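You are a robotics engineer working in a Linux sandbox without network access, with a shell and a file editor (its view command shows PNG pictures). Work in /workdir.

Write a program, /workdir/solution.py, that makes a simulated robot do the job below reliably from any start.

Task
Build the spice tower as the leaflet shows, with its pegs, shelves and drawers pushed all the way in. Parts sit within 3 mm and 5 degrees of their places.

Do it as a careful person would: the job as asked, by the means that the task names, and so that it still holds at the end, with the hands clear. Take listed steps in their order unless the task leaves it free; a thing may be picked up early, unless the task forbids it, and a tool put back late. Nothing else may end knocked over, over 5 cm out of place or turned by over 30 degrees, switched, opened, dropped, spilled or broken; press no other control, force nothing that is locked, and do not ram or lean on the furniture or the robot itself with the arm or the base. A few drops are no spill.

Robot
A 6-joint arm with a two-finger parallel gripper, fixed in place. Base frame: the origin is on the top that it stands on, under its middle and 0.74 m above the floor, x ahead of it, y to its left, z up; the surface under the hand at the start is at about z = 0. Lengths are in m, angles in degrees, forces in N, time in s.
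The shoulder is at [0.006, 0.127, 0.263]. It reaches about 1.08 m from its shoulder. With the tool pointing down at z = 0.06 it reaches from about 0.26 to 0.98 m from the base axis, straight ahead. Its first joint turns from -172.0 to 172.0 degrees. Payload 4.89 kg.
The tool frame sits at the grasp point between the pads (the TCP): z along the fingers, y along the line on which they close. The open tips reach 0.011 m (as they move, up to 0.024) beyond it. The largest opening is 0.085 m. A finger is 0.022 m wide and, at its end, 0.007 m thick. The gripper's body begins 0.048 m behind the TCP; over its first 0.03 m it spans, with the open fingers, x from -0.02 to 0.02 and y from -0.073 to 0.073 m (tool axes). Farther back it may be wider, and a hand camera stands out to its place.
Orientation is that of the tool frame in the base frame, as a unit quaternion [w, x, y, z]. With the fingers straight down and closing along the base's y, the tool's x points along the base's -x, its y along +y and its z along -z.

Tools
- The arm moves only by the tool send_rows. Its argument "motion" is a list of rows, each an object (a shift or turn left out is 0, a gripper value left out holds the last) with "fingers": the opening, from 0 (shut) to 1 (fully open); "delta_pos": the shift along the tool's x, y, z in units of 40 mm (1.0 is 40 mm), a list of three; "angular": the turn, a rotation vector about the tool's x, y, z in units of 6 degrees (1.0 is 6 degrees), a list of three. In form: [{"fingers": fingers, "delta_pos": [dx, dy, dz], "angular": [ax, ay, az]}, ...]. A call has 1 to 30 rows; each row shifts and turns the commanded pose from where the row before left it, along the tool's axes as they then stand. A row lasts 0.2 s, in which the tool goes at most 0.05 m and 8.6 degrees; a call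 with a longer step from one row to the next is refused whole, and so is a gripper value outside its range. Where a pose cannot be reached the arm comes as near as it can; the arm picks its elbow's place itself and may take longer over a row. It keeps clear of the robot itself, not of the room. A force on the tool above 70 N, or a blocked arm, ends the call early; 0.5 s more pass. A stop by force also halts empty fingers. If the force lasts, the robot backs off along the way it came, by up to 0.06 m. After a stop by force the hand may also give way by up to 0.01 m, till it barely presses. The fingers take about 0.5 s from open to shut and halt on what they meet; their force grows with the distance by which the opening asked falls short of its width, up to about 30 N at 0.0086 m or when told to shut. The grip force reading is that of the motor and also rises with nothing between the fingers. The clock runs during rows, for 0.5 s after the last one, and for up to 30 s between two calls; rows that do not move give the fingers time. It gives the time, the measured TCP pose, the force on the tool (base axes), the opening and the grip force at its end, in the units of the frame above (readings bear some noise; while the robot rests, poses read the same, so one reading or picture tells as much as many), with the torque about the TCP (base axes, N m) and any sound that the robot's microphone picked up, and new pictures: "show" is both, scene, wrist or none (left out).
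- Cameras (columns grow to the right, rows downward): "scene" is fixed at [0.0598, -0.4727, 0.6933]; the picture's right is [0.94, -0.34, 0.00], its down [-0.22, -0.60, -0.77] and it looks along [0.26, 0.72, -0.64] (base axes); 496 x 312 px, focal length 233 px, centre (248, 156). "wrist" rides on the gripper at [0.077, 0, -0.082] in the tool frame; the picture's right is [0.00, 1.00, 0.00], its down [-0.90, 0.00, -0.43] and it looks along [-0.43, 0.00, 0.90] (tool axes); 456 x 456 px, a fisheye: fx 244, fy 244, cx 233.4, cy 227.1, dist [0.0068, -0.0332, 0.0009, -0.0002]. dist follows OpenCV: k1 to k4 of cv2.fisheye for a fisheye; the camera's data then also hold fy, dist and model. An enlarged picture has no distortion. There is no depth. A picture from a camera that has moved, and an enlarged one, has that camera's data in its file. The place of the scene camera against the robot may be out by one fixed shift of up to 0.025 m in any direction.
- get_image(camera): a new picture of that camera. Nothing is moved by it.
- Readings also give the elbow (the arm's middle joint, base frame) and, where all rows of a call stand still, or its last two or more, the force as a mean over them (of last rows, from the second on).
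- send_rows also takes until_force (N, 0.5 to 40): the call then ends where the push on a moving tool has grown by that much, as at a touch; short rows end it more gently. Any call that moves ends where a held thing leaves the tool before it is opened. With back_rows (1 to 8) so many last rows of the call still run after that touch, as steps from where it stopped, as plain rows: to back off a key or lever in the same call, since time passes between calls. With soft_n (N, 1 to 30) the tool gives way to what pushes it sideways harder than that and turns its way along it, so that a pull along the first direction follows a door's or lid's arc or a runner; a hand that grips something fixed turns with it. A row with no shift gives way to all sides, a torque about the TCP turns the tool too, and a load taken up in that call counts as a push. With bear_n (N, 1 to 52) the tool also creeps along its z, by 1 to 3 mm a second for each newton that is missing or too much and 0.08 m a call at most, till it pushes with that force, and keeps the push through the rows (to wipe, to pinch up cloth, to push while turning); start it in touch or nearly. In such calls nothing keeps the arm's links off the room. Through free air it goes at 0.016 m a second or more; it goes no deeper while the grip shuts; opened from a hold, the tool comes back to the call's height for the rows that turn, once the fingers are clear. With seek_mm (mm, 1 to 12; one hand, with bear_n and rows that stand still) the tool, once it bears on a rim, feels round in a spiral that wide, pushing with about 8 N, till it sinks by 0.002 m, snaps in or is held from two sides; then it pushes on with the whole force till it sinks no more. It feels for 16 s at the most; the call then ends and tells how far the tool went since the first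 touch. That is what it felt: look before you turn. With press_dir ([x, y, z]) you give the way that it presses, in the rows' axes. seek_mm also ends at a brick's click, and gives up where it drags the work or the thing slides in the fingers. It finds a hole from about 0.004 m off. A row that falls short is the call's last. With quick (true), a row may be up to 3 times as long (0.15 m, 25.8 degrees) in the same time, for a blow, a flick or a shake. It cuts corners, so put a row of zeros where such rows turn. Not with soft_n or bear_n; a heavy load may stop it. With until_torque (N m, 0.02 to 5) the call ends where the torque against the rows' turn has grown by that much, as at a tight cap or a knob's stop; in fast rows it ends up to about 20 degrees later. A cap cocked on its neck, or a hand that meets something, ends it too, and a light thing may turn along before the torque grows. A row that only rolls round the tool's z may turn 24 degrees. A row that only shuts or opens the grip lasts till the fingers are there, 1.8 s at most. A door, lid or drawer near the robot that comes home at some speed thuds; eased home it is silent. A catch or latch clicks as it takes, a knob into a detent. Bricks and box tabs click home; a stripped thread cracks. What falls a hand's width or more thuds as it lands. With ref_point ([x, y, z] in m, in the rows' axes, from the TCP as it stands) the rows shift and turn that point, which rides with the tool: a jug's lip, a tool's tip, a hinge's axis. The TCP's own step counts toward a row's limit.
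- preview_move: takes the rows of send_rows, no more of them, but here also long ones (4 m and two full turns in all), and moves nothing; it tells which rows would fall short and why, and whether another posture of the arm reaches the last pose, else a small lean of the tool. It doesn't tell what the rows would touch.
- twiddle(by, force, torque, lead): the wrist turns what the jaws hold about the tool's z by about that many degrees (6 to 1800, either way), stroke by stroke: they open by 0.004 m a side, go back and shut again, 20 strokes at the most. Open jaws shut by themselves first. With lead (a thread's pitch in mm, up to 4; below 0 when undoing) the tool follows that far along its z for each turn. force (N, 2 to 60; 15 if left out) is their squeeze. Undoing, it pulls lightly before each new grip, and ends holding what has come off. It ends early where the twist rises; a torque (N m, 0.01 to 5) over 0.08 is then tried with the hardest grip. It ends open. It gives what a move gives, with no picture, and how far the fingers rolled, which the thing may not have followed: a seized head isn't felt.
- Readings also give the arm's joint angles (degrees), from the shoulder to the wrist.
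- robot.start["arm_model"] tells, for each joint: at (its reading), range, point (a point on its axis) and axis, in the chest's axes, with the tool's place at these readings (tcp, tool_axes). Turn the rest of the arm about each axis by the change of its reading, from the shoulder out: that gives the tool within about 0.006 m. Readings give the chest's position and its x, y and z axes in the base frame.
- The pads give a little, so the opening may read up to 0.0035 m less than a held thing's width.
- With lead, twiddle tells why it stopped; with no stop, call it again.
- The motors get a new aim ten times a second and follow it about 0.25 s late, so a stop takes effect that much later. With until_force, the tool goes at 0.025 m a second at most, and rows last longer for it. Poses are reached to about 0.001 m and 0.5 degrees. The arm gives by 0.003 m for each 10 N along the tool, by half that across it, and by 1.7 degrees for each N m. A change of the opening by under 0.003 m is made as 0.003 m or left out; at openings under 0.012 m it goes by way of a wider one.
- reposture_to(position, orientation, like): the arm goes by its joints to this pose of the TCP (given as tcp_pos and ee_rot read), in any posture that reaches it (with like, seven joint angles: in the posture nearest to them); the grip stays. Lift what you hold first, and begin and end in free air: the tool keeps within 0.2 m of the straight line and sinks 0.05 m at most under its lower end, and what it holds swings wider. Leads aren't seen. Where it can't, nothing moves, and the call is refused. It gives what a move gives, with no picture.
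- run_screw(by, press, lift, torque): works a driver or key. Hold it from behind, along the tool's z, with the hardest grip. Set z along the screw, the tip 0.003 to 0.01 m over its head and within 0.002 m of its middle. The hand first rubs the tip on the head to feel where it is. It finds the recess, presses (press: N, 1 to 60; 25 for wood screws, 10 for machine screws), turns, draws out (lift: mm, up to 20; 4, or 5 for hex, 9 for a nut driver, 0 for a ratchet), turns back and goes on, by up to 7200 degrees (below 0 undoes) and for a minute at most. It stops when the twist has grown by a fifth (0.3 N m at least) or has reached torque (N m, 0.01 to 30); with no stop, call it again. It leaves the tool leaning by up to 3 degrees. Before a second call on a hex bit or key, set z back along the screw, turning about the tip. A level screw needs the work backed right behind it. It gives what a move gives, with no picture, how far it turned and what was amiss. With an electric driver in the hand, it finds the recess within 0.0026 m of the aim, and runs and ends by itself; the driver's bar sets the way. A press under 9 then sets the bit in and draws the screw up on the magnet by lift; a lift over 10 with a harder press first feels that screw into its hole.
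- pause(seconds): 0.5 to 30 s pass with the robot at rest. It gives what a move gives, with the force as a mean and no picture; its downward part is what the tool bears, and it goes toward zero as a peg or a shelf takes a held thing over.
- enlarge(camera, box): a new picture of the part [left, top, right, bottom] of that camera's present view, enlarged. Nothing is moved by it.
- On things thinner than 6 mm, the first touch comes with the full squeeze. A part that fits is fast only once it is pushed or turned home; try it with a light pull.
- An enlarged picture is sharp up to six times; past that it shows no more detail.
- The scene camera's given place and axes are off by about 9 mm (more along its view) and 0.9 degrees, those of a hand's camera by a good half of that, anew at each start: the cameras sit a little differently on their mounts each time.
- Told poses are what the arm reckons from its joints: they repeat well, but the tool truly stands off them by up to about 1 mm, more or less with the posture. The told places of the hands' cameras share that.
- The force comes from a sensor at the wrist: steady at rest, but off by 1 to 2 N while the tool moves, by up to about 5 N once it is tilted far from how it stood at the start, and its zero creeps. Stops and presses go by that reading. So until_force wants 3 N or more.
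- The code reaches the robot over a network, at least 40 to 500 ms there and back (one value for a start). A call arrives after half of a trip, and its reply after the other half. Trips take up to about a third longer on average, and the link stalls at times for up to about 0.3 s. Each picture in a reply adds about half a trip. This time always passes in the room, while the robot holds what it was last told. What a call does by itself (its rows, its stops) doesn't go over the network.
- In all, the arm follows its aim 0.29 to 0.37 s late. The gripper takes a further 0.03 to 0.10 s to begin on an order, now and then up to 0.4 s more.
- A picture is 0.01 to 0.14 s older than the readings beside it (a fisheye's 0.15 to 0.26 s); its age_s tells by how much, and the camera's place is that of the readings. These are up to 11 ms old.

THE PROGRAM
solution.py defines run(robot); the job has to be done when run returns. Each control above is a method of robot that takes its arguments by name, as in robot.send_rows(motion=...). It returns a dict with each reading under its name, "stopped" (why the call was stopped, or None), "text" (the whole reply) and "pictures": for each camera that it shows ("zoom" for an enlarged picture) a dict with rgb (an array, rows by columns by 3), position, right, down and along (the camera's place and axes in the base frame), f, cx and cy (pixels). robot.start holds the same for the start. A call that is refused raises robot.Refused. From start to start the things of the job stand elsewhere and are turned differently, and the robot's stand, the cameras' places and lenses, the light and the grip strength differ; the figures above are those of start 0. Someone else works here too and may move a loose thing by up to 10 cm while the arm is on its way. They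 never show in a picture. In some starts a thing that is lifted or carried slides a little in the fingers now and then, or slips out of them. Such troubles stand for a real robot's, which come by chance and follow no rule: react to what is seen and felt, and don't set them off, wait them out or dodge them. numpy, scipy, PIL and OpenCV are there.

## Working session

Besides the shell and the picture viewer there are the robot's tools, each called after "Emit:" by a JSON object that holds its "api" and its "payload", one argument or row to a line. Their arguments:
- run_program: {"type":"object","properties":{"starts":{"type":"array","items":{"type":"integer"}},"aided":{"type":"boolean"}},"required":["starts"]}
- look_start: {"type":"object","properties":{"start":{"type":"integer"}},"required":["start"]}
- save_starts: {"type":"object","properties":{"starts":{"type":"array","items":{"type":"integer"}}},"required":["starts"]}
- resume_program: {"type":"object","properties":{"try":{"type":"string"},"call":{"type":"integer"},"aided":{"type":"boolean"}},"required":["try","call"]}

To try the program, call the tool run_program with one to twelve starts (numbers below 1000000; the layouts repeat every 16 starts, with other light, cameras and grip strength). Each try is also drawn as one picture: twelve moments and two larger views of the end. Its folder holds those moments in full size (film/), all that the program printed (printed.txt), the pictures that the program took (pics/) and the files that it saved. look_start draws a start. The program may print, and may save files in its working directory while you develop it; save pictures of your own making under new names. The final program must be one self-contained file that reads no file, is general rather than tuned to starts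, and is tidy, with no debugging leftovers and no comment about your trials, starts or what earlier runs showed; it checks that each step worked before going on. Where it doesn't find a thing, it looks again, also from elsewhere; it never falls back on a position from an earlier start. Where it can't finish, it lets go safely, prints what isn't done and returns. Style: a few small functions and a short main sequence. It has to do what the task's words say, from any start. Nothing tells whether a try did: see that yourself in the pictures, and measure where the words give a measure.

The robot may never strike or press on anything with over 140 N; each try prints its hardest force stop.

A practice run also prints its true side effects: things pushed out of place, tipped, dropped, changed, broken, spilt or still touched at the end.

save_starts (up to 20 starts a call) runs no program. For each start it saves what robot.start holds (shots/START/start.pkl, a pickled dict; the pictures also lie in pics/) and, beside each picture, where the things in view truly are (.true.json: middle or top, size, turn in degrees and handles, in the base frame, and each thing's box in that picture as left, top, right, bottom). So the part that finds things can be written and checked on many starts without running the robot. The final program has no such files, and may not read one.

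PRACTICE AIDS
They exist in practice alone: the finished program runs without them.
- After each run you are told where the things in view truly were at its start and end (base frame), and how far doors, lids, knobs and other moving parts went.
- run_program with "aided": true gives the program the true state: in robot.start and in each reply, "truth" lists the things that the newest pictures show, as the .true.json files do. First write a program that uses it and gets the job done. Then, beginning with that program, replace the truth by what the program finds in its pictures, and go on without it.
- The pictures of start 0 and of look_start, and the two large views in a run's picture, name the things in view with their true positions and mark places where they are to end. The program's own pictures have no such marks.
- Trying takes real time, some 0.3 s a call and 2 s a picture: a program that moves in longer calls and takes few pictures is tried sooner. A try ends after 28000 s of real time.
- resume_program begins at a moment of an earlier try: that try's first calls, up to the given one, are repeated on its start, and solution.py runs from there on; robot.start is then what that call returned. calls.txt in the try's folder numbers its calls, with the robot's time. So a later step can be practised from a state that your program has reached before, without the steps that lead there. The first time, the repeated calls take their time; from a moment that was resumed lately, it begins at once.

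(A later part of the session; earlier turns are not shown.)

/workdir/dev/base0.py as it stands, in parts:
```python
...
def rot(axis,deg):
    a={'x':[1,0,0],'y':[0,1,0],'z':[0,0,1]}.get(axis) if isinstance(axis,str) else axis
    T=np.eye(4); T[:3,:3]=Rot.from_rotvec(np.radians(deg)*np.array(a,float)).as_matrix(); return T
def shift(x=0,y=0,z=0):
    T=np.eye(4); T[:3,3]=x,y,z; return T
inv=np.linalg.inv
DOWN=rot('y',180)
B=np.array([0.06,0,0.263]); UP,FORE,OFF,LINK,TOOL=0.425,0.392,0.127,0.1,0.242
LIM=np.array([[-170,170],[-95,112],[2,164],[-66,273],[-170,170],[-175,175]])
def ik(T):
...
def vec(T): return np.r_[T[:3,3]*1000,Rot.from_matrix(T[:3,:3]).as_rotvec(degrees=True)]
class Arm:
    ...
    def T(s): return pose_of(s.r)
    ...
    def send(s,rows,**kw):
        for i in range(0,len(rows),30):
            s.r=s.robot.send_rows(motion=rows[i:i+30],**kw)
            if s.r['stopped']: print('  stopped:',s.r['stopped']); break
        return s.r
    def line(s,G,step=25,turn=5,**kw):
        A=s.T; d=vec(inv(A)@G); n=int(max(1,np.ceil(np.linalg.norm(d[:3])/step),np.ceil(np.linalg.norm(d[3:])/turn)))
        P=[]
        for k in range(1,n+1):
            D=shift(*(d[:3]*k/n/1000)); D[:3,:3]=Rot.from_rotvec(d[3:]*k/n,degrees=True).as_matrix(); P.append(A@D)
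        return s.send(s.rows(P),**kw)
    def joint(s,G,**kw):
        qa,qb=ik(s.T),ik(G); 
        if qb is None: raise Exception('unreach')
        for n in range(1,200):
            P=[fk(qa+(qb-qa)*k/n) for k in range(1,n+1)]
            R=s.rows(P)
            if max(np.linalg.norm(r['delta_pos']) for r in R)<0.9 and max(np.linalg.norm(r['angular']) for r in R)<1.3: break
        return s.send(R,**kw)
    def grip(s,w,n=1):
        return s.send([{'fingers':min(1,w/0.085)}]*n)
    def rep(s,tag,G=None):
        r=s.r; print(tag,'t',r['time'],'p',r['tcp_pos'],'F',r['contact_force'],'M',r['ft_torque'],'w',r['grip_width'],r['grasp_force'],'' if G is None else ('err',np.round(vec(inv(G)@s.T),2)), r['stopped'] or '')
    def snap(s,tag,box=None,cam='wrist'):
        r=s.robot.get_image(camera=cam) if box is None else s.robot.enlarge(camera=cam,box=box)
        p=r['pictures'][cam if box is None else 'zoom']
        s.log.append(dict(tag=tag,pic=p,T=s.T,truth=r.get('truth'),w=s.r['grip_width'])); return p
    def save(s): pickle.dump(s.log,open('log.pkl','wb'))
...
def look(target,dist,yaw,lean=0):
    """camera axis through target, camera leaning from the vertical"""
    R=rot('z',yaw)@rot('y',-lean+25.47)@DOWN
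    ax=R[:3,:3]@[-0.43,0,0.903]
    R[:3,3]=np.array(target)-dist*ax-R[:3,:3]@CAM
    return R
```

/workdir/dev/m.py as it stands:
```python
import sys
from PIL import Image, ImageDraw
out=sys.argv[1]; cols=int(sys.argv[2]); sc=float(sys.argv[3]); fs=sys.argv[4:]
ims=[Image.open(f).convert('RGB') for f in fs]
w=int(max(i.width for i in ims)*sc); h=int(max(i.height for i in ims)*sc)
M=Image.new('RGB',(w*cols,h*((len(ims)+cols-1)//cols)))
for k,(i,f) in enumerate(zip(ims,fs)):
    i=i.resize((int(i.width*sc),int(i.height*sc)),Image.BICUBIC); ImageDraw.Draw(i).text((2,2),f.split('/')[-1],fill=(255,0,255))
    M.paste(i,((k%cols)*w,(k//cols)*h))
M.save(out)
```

Emit:
{"api": "run_program", "payload": {
  "starts": [5],
  "aided": true
}}

```text
start 5: the program ran to its end; ended at 50 s after 37 calls; force stops 0; side effects: none; picture: runs/005_start5/film.png
truly, at the start (base frame, m): spice tower base middle [0.415, -0.34, 0.013], turned -5.0 degrees; grooved side middle [0.143, -0.324, 0.051], turned 96.0 degrees; locking peg middle [0.213, -0.413, 0.017], turned -101.0 degrees; sliding shelf middle [0.596, -0.336, 0.024], turned -1.0 degrees; grooved side middle [0.149, -0.376, 0.051], turned 96.0 degrees; locking peg middle [0.207, -0.508, 0.017], turned -83.0 degrees; sliding shelf middle [0.706, -0.338, 0.024], turned -1.0 degrees; tower top middle [0.111, -0.481, 0.027], turned 6.0 degrees; green spice drawer middle [0.648, -0.473, 0.032], turned -1.0 degrees; yellow spice drawer middle [0.777, -0.505, 0.031], turned -25.0 degrees; blue spice drawer middle [0.56, -0.471, 0.032], turned -1.0 degrees; spice tower leaflet middle [0.404, -0.126, 0.133], turned 2.0 degrees; tower drawer board middle [0.65, -0.41, 0.01], turned -1.0 degrees
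truly, at the end (base frame, m): spice tower base middle [0.415, -0.34, 0.013], turned -5.0 degrees; grooved side middle [0.143, -0.324, 0.051], turned 96.0 degrees; locking peg middle [0.213, -0.413, 0.017], turned -101.0 degrees; sliding shelf middle [0.596, -0.336, 0.024], turned -1.0 degrees; grooved side middle [0.149, -0.376, 0.051], turned 96.0 degrees; locking peg middle [0.207, -0.508, 0.017], turned -83.0 degrees; sliding shelf middle [0.706, -0.338, 0.024], turned -1.0 degrees; tower top middle [0.111, -0.481, 0.027], turned 6.0 degrees; green spice drawer middle [0.648, -0.473, 0.032], turned -1.0 degrees; yellow spice drawer middle [0.777, -0.505, 0.031], turned -25.0 degrees; blue spice drawer middle [0.56, -0.471, 0.032], turned -1.0 degrees; spice tower leaflet middle [0.404, -0.126, 0.133], turned 2.0 degrees; tower panel board middle [0.154, -0.415, 0.012], turned 6.0 degrees; tower drawer board middle [0.65, -0.41, 0.01], turned -1.0 degrees
r', array([-0.05,  0.2 ,  0.53, -0.1 , -0.05,  0.06])) 
still t 15.1 p [0.4153, -0.3742, 0.1688] F [1.5, 0.5, -0.8] M [0.03, 0.19, 0.09] w 0.0852 0.0 ('err', array([ 0.03,  0.3 ,  0.12, -0.1 , -0.05,  0.06])) 
[-46.8106  24.2541 102.0543 108.252  108.2726 -43.883 ]
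look t 18.5 p [0.4492, -0.3402, 0.1692] F [-0.3, -0.4, 0.3] M [0.07, -0.06, -0.05] w 0.0852 0.1 ('err', array([ 0.21, -0.2 , -0.24,  0.25,  0.07, -0.06])) 
still t 19.6 p [0.4491, -0.3399, 0.1691] F [-0.5, -0.3, 0.3] M [0.05, -0.08, -0.03] w 0.0852 0.1 ('err', array([ 0.25,  0.1 , -0.11,  0.11,  0.07,  0.03])) 
[-75.8563   5.853  136.4018 148.8939  65.3545 105.5956]
look t 25.7 p [0.381, -0.3402, 0.1683] F [0.9, 0.4, -0.6] M [-0.05, 0.09, -0.03] w 0.0852 0.0 ('err', array([-0.  ,  0.2 ,  0.66,  0.09, -0.18,  0.14])) 
still t 26.8 p [0.3811, -0.3403, 0.1684] F [0.8, 0.5, -0.7] M [-0.05, 0.06, -0.04] w 0.0852 0.1 ('err', array([ 0.13,  0.3 ,  0.61,  0.11, -0.29,  0.03])) 
[-61.6607   9.5309 123.9533 133.2611  90.4137 -61.6599]
look t 32.8 p [0.3856, -0.3399, 0.1697] F [-0.2, 0.0, -0.2] M [0.02, -0.03, -0.02] w 0.0852 0.0 ('err', array([ 0.08,  0.1 ,  0.3 ,  0.11, -0.13,  0.23])) 
still t 33.9 p [0.3856, -0.3399, 0.1697] F [0.1, -0.1, -0.1] M [0.03, 0.04, -0.02] w 0.0852 0.0 ('err', array([ 0.08,  0.1 ,  0.3 ,  0.11, -0.13,  0.23])) 
[-56.018   14.3285 117.8589 132.4501  89.6103 123.9829]
look t 39.8 p [0.4449, -0.3404, 0.17] F [-0.2, -0.1, 0.3] M [0.02, -0.02, 0.0] w 0.0852 0.0 ('err', array([ 0.58,  0.4 ,  0.  , -0.23,  0.1 ,  0.23])) 
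still t 40.9 p [0.4449, -0.3405, 0.1702] F [-0.3, -0.3, 0.1] M [0.04, -0.03, 0.01] w 0.0852 0.0 ('err', array([ 0.58,  0.5 , -0.2 , -0.23,  0.1 , -0.  ])) 
[ -61.5666   12.8136  119.8903  132.95     90.4005 -121.5674]
look t 48.9 p [0.3998, -0.365, 0.1702] F [0.5, 0.0, -0.3] M [0.01, 0.09, 0.0] w 0.0852 0.1 ('err', array([-0.07,  0.66, -0.21, -0.23, -0.07, -0.1 ])) 
still t 50.0 p [0.4, -0.365, 0.1702] F [0.6, 0.1, -0.3] M [-0.01, 0.1, 0.0] w 0.0852 0.1 ('err', array([-0.17,  0.49, -0.21, -0.33, -0.13, -0.  ])) 
time: 50.0
tcp_pos: [0.4, -0.365, 0.1702]
ee_rot: [-0.004, -0.5, 0.866, 0.001]
contact_force: [0.6, 0.1, -0.3]
mean force: [0.58, 0.05, -0.17]
ft_torque: [-0.01, 0.1, 0.0]
grip_width: 0.0852
grasp_force: 0.1
joint angles: [-62.4, 12.6, 0.0, 120.0, 132.5, 90.5, -122.4]
elbow: [0.109, -0.0789, 0.6779]
joints allow a turn about the tool's z of: [290.0, -50.0]
chest position: [0.0003, -0.0, 0.263]
chest axes: [[1.0, 0.0, 0.0], [0.0, 1.0, 0.0], [0.0, 0.0, 1.0]]
```

```bash
cd /workdir; d=$(ls -d runs/* | tail -1); cat $d/printed.txt; ls $d $d/pics
```

```text
[-13.2848  34.9072  88.2211 123.1283  90.     -13.2848] [-13.9, 34.7, 0.0, 88.5, 123.2, 90.0, -13.9] [-0. -0.  0.  0. -0. -0.]
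up t 2.3 p [0.7428, -0.0304, 0.3557] F [-0.4, 0.0, -0.5] M [0.02, -0.04, -0.02] w 0.0852 0.1 ('err', array([-0.1,  0.3, -0.4,  0. ,  0. ,  0. ])) 
still t 3.2 p [0.743, -0.0305, 0.3554] F [0.1, 0.0, -0.7] M [0.01, 0.03, 0.0] w 0.0852 0.1 ('err', array([-0.3,  0.2, -0.1,  0. ,  0. ,  0. ])) 
still t 4.0 p [0.743, -0.0305, 0.3555] F [0.0, 0.1, -0.4] M [0.0, 0.01, -0.01] w 0.0852 0.0 ('err', array([-0.3,  0.2, -0.2,  0. ,  0. ,  0. ])) 
still t 4.9 p [0.743, -0.0305, 0.3555] F [-0.2, 0.3, -0.5] M [-0.02, -0.01, -0.02] w 0.0852 0.1 ('err', array([-0.3,  0.2, -0.2,  0. ,  0. ,  0. ])) 
again t 5.8 p [0.743, -0.0305, 0.3555] F [0.0, 0.1, -0.8] M [0.01, 0.01, -0.01] w 0.0852 0.0 ('err', array([-0.3,  0.2, -0.2,  0. ,  0. ,  0. ])) 
again t 6.7 p [0.7422, -0.0314, 0.3555] F [0.1, 0.0, -0.2] M [0.02, 0.04, 0.01] w 0.0852 0.1 ('err', array([ 0.5, -0.7, -0.2,  0. ,  0. ,  0. ])) 
again t 7.6 p [0.7421, -0.0304, 0.3543] F [0.0, -0.1, 0.1] M [0.02, 0.01, 0.0] w 0.0852 0.1 ('err', array([0.6, 0.3, 1. , 0. , 0. , 0. ])) 
over t 11.5 p [0.4503, -0.4206, 0.3309] F [0.5, 0.2, 0.2] M [-0.02, 0.09, 0.01] w 0.0852 0.1 ('err', array([-0.6 ,  0.3 , -0.9 , -0.  ,  0.16, -0.16])) 
[-59.9623  11.2451  94.5493 105.6539  89.9191  29.8755] [-60.7, 11.0, 0.0, 94.8, 105.7, 89.9, 29.2]
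{'position': array([ 0.4502, -0.3434,  0.4117]), 'right': array([ 1.    ,  0.0032, -0.0033]), 'down': array([ 0.0044, -0.9034,  0.4288]), 'along': array([-0.0016, -0.4288, -0.9034]), 'f': 487.8, 'cx': 241.8, 'cy': 225.4, 'age_s': 0.187} (456, 456, 3)
{'position': array([ 0.4503, -0.3433,  0.4117]), 'right': array([ 1.    ,  0.0035, -0.0036]), 'down': array([ 0.0048, -0.9033,  0.429 ]), 'along': array([-0.0017, -0.429 , -0.9033]), 'f': 172.4, 'cx': 369.6, 'cy': 369.6, 'age_s': 0.181} (456, 456, 3)
{'position': array([ 0.4503, -0.3433,  0.4117]), 'right': array([ 1.    ,  0.0037, -0.0037]), 'down': array([ 0.005 , -0.9033,  0.429 ]), 'along': array([-0.0017, -0.4291, -0.9033]), 'f': 220.2, 'cx': -16.3, 'cy': 471.9, 'age_s': 0.208} (456, 456, 3)
[-65.7296  23.5209 101.5936 101.6425  79.8186  22.15  ]
look t 14.0 p [0.4152, -0.3741, 0.1684] F [1.1, 0.3, -1.3] M [0.1, 0.14, 0.06] w 0.0852 0.0 ('err', array([-0.05,  0.2 ,  0.53, -0.1 , -0.05,  0.06])) 
still t 15.1 p [0.4153, -0.3742, 0.1688] F [1.5, 0.5, -0.8] M [0.03, 0.19, 0.09] w 0.0852 0.0 ('err', array([ 0.03,  0.3 ,  0.12, -0.1 , -0.05,  0.06])) 
[-46.8106  24.2541 102.0543 108.252  108.2726 -43.883 ]
look t 18.5 p [0.4492, -0.3402, 0.1692] F [-0.3, -0.4, 0.3] M [0.07, -0.06, -0.05] w 0.0852 0.1 ('err', array([ 0.21, -0.2 , -0.24,  0.25,  0.07, -0.06])) 
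still t 19.6 p [0.4491, -0.3399, 0.1691] F [-0.5, -0.3, 0.3] M [0.05, -0.08, -0.03] w 0.0852 0.1 ('err', array([ 0.25,  0.1 , -0.11,  0.11,  0.07,  0.03])) 
[-75.8563   5.853  136.4018 148.8939  65.3545 105.5956]
look t 25.7 p [0.381, -0.3402, 0.1683] F [0.9, 0.4, -0.6] M [-0.05, 0.09, -0.03] w 0.0852 0.0 ('err', array([-0.  ,  0.2 ,  0.66,  0.09, -0.18,  0.14])) 
still t 26.8 p [0.3811, -0.3403, 0.1684] F [0.8, 0.5, -0.7] M [-0.05, 0.06, -0.04] w 0.0852 0.1 ('err', array([ 0.13,  0.3 ,  0.61,  0.11, -0.29,  0.03])) 
[-61.6607   9.5309 123.9533 133.2611  90.4137 -61.6599]
look t 32.8 p [0.3856, -0.3399, 0.1697] F [-0.2, 0.0, -0.2] M [0.02, -0.03, -0.02] w 0.0852 0.0 ('err', array([ 0.08,  0.1 ,  0.3 ,  0.11, -0.13,  0.23])) 
still t 33.9 p [0.3856, -0.3399, 0.1697] F [0.1, -0.1, -0.1] M [0.03, 0.04, -0.02] w 0.0852 0.0 ('err', array([ 0.08,  0.1 ,  0.3 ,  0.11, -0.13,  0.23])) 
[-56.018   14.3285 117.8589 132.4501  89.6103 123.9829]
look t 39.8 p [0.4449, -0.3404, 0.17] F [-0.2, -0.1, 0.3] M [0.02, -0.02, 0.0] w 0.0852 0.0 ('err', array([ 0.58,  0.4 ,  0.  , -0.23,  0.1 ,  0.23])) 
still t 40.9 p [0.4449, -0.3405, 0.1702] F [-0.3, -0.3, 0.1] M [0.04, -0.03, 0.01] w 0.0852 0.0 ('err', array([ 0.58,  0.5 , -0.2 , -0.23,  0.1 , -0.  ])) 
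[ -61.5666   12.8136  119.8903  132.95     90.4005 -121.5674]
look t 48.9 p [0.3998, -0.365, 0.1702] F [0.5, 0.0, -0.3] M [0.01, 0.09, 0.0] w 0.0852 0.1 ('err', array([-0.07,  0.66, -0.21, -0.23, -0.07, -0.1 ])) 
still t 50.0 p [0.4, -0.365, 0.1702] F [0.6, 0.1, -0.3] M [-0.01, 0.1, 0.0] w 0.0852 0.1 ('err', array([-0.17,  0.49, -0.21, -0.33, -0.13, -0.  ])) 
time: 50.0
tcp_pos: [0.4, -0.365, 0.1702]
ee_rot: [-0.004, -0.5, 0.866, 0.001]
contact_force: [0.6, 0.1, -0.3]
mean force: [0.58, 0.05, -0.17]
ft_torque: [-0.01, 0.1, 0.0]
grip_width: 0.0852
grasp_force: 0.1
joint angles: [-62.4, 12.6, 0.0, 120.0, 132.5, 90.5, -122.4]
elbow: [0.109, -0.0789, 0.6779]
joints allow a turn about the tool's z of: [290.0, -50.0]
chest position: [0.0003, -0.0, 0.263]
chest axes: [[1.0, 0.0, 0.0], [0.0, 1.0, 0.0], [0.0, 0.0, 1.0]]
runs/005_start5:
calls.txt
film
film.png
log.pkl
pics
printed.txt
solution.py

runs/005_start5/pics:
000_scene.json
000_scene.png
000_wrist.json
000_wrist.png
011_wrist.json
011_wrist.png
012_zoom.json
012_zoom.png
013_zoom.json
013_zoom.png
014_zoom.json
014_zoom.png
017_wrist.json
017_wrist.png
018_zoom.json
018_zoom.png
022_wrist.json
022_wrist.png
023_zoom.json
023_zoom.png
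027_wrist.json
027_wrist.png
028_zoom.json
028_zoom.png
032_wrist.json
032_wrist.png
033_zoom.json
033_zoom.png
037_wrist.json
037_wrist.png
038_zoom.json
038_zoom.png
043_wrist.json
043_wrist.png
044_zoom.json
044_zoom.png
```

```bash
cd /workdir; sed -i 's/0.425,0.392,0.127/0.425,0.392,0.134/' dev/base0.py; cd runs/005_start5; python3 ../../dev/m.py ../../view/a.png 4 1 pics/0[1-4]?_*.png; python3 -c "
exec(open('../../dev/base0.py').read())
for e in pickle.load(open('log.pkl','rb')):
    p=e['pic']; C=np.eye(4); C[:3,0]=p['right'];C[:3,1]=p['down'];C[:3,2]=p['along'];C[:3,3]=p['position']
    print(e['tag'],vec(inv(e['T'])@C),p['f'],p['cx'],p['cy'], e['truth'] is not None)
"
```

```text
wide [ 77.4285   0.0187 -80.5813 -19.9116 -20.1364  88.3458] 244.0 233.4 227.1 True
z [ 77.4282   0.1187 -80.5813 -19.8935 -20.1788  88.3052] 487.8 241.8 225.4 True
z [ 77.528    0.219  -80.581  -19.8931 -20.1972  88.2827] 172.4 369.6 369.6 True
z [ 77.528    0.219  -80.581  -19.8924 -20.2008  88.2705] 220.2 -16.3 471.9 True
base [ 76.8904   0.154  -80.4882 -19.863  -20.1263  88.3863] 244.0 233.4 227.1 True
base [ 76.8904   0.154  -80.4882 -19.863  -20.1263  88.3863] 560.2 228.8 228.0 True
base [ 76.4807   0.6091 -80.4912 -19.8555 -20.0774  88.3454] 244.0 233.4 227.1 True
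base [ 76.4807   0.6091 -80.4912 -19.8555 -20.0774  88.3454] 560.2 228.8 228.0 True
base [ 76.2916  -0.4908 -80.708  -20.0238 -19.9994  88.3382] 244.0 233.4 227.1 True
base [ 76.2916  -0.4908 -80.708  -20.0216 -20.0016  88.3388] 560.2 228.8 228.0 True
base [ 76.6873   0.4327 -80.5427 -19.9942 -19.9136  88.3607] 244.0 233.4 227.1 True
base [ 76.6869   0.3327 -80.5425 -19.991  -19.9149  88.3615] 560.2 228.8 228.0 True
base [ 76.6112  -0.3755 -80.7401 -19.9921 -19.9981  88.3792] 244.0 233.4 227.1 True
base [ 76.6112  -0.3755 -80.7401 -19.9894 -19.9945  88.3769] 560.2 228.8 228.0 True
base [ 76.5883   0.289  -80.8471 -19.9877 -19.8999  88.3252] 244.0 233.4 227.1 True
base [ 76.5883   0.289  -80.8471 -19.9885 -19.8977  88.3223] 560.2 228.8 228.0 True
```

View /workdir/view/a.png

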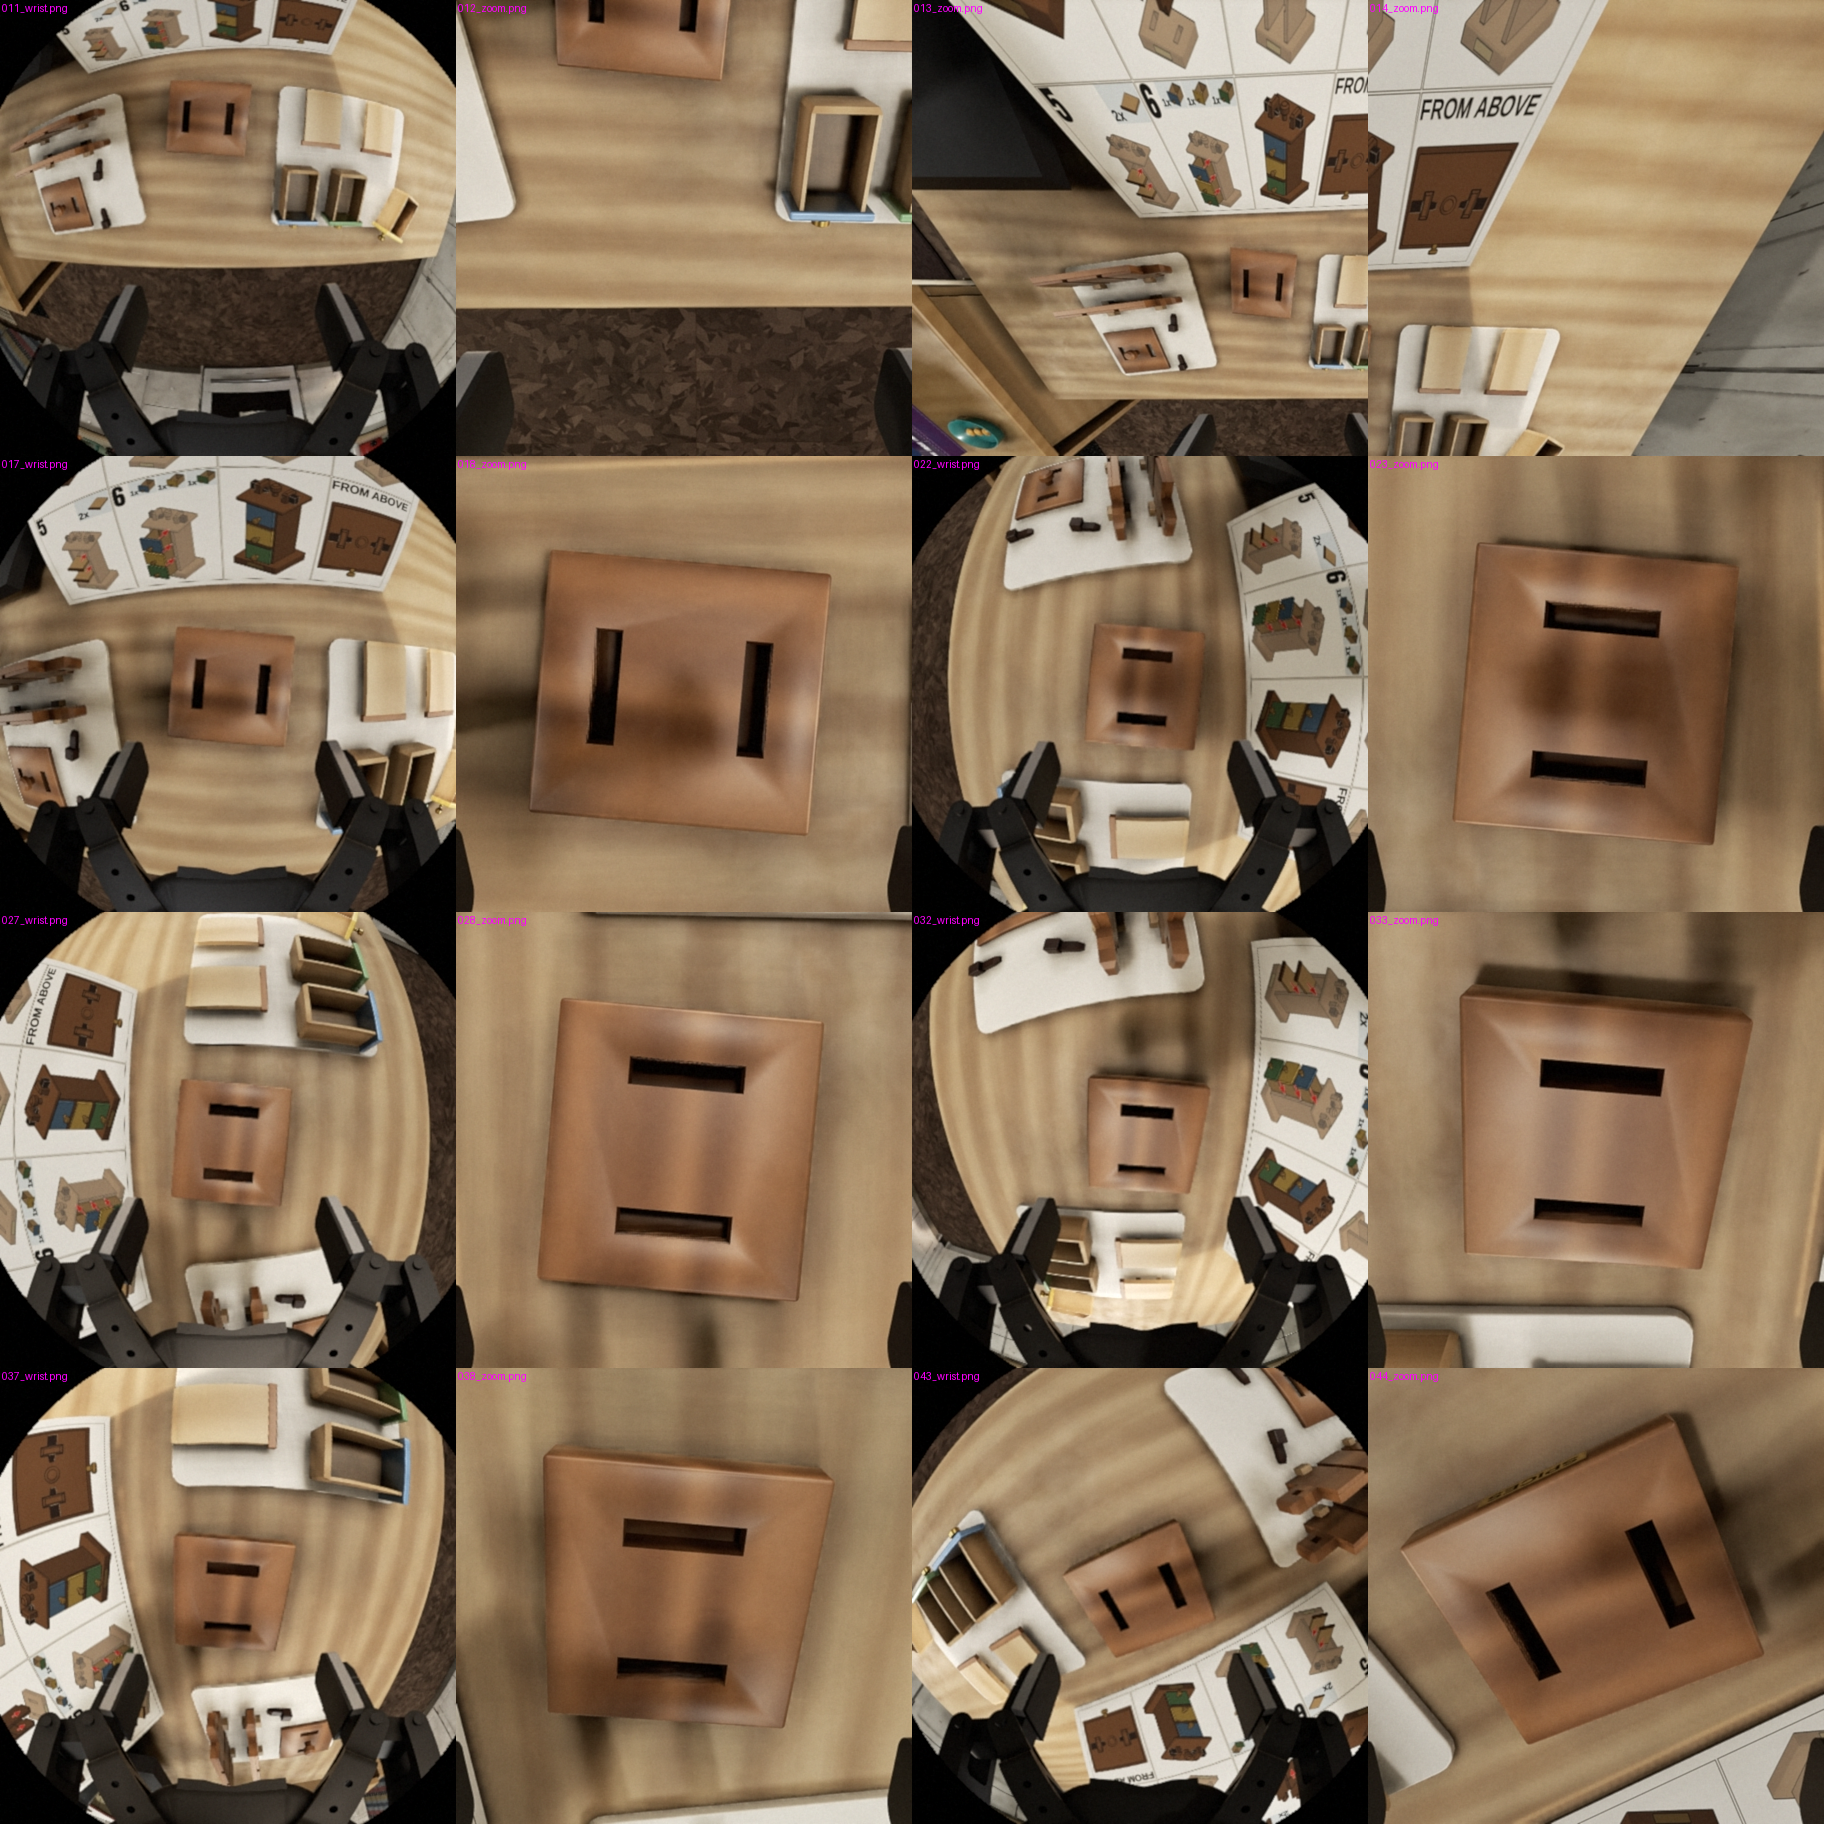

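```bash
cd /workdir; cat >> dev/base0.py <<'E'
def cam_pose(p):
    C=np.eye(4); C[:3,0]=p['right'];C[:3,1]=p['down'];C[:3,2]=p['along'];C[:3,3]=p['position']
    u,_,v=np.linalg.svd(C[:3,:3]); C[:3,:3]=u@v; return C
def cbox(half_angle,du=0,dv=0):
    h=244*half_angle; return [int(233+du-h),int(227+dv-h),int(233+du+h),int(227+dv+h)]
E
cat > dev/e1.py <<'E'
def run(robot):
    a=Arm(robot)
    a.line(shift(z=0.2)@a.T)
    a.joint(shift(0.45,-0.45,0.3)@rot('z',-90)@DOWN)
    def views(tag,c,size,dist,L):
        for yaw,lean in L:
            G=look(c,dist,yaw,lean); q=ik(G)
            if q is None or (q<LIM[:,0]+3).any() or (q>LIM[:,1]-3).any(): print('skip',tag,yaw,lean,q); continue
            if abs(q[5]-ik(a.T)[5])>50 or np.linalg.norm(G[:3,3]-a.T[:3,3])>0.1:
                a.line(shift(z=max(0,0.2-a.T[2,3]))@a.T); a.joint(shift(z=max(0,0.2-G[2,3]))@G)
            a.joint(G); a.send([{'delta_pos':[0,0,0]}]*2)
            a.snap(tag,cbox(size/2/dist))
    views('base',[0.415,-0.34,0.02],0.17,0.22,[(85,55),(0,50),(-180,50),(-45,25)])
    views('shelf',[0.596,-0.336,0.024],0.13,0.2,[(-90,0),(0,55),(90,50),(-135,35),(-180,55)])
    views('drawer',[0.56,-0.471,0.032],0.14,0.22,[(-90,0),(-90,40),(0,55),(90,55),(45,40),(-45,45)])
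    views('top',[0.111,-0.481,0.02],0.16,0.24,[(-180,0),(-180,55),(90,55),(0,45),(135,30)])
    views('peg',[0.207,-0.508,0.017],0.055,0.19,[(-180,0),(-180,58),(135,50),(90,58),(0,50),(-90,30)])
    views('side',[0.146,-0.35,0.051],0.27,0.28,[(96,55),(96,0),(-180,45),(0,45),(-84,40)])
    views('sideT',[0.235,-0.36,0.051],0.09,0.22,[(96,55),(-180,0),(-180,55),(135,45)])
    views('sideB',[0.06,-0.38,0.051],0.11,0.22,[(96,55),(0,0),(0,55),(50,45)])
    a.line(shift(z=0.15)@a.T)
    a.joint(shift(0.4,-0.5,0.25)@rot('z',-90)@DOWN)
    for w in (0.085,0.06,0.03,0.012,0):
        a.grip(w,4); a.rep('grip'); a.snap('grip'); a.snap('gripscene',cam='scene')
    a.save()
E
cat dev/base0.py dev/e1.py > solution.py
```

```text
(no output)
```

Emit:
{"api": "run_program", "payload": {
  "starts": [5]
}}

```text
start 5: the program ran to its end; ended at 261 s after 184 calls; force stops 0; side effects: none; picture: runs/006_start5/film.png
truly, at the start (base frame, m): spice tower base middle [0.415, -0.34, 0.013], turned -5.0 degrees; grooved side middle [0.143, -0.324, 0.051], turned 96.0 degrees; locking peg middle [0.213, -0.413, 0.017], turned -101.0 degrees; sliding shelf middle [0.596, -0.336, 0.024], turned -1.0 degrees; grooved side middle [0.149, -0.376, 0.051], turned 96.0 degrees; locking peg middle [0.207, -0.508, 0.017], turned -83.0 degrees; sliding shelf middle [0.706, -0.338, 0.024], turned -1.0 degrees; tower top middle [0.111, -0.481, 0.027], turned 6.0 degrees; green spice drawer middle [0.648, -0.473, 0.032], turned -1.0 degrees; yellow spice drawer middle [0.777, -0.505, 0.031], turned -25.0 degrees; blue spice drawer middle [0.56, -0.471, 0.032], turned -1.0 degrees; spice tower leaflet middle [0.404, -0.126, 0.133], turned 2.0 degrees; tower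 drawer board middle [0.65, -0.41, 0.01], turned -1.0 degrees
truly, at the end (base frame, m): spice tower base middle [0.415, -0.34, 0.013], turned -5.0 degrees; grooved side middle [0.143, -0.324, 0.051], turned 96.0 degrees; locking peg middle [0.213, -0.413, 0.017], turned -101.0 degrees; sliding shelf middle [0.596, -0.336, 0.024], turned -1.0 degrees; grooved side middle [0.149, -0.376, 0.051], turned 96.0 degrees; locking peg middle [0.207, -0.508, 0.017], turned -83.0 degrees; sliding shelf middle [0.706, -0.338, 0.024], turned -1.0 degrees; tower top middle [0.111, -0.481, 0.027], turned 6.0 degrees; green spice drawer middle [0.648, -0.473, 0.032], turned -1.0 degrees; yellow spice drawer middle [0.777, -0.505, 0.031], turned -25.0 degrees; blue spice drawer middle [0.56, -0.471, 0.032], turned -1.0 degrees; tower panel board middle [0.154, -0.416, 0.012], turned 6.0 degrees; tower drawer board middle [0.65, -0.41, 0.01], turned -1.0 degrees; spice tower leaflet middle [0.392, -0.156, 0.133], turned 10.0 degrees
skip top 90 55 [-96.9455  38.1143  84.8857  93.6507  93.4169 173.9496]
skip peg 90 58 [ -88.923    42.8301   82.5369   92.8415   89.4209 -179.092 ]
skip side 96 55 [-92.2215  23.5813  99.6435  93.9479  94.0417 172.8346]
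skip sideT 96 55 [ -83.7571   24.5616  104.2821   99.3139   89.8803 -179.7886]
grip t 252.4 p [0.4001, -0.4994, 0.2497] F [-0.1, -0.3, 0.1] M [0.05, -0.01, 0.0] w 0.0852 0.1  
grip t 254.4 p [0.4001, -0.4994, 0.2497] F [-0.1, -0.2, 0.2] M [0.04, -0.02, 0.0] w 0.06 0.1  
grip t 256.4 p [0.4001, -0.4994, 0.2497] F [-0.1, -0.4, 0.1] M [0.06, -0.03, 0.0] w 0.03 0.0  
grip t 258.4 p [0.4001, -0.4994, 0.2497] F [-0.3, -0.4, 0.1] M [0.06, -0.04, -0.01] w 0.012 0.0  
grip t 260.4 p [0.4001, -0.4994, 0.2497] F [-0.5, -0.3, -0.1] M [0.04, -0.08, 0.0] w 0.0 25.1
```

```bash
cd /workdir; d=$(ls -d runs/* | tail -1); cd $d; python3 ../../dev/m.py ../../view/a.png 4 1 $(ls pics/*zoom.png | head -16); python3 ../../dev/m.py ../../view/b.png 4 1 $(ls pics/*zoom.png | tail -n +17 | head -16);  python3 ../../dev/m.py ../../view/c.png 4 1 $(ls pics/*zoom.png | tail -n +33) $(ls pics/*wrist.png | tail -5) $(ls pics/*scene.png | tail -1)
```

```text
(no output)
```

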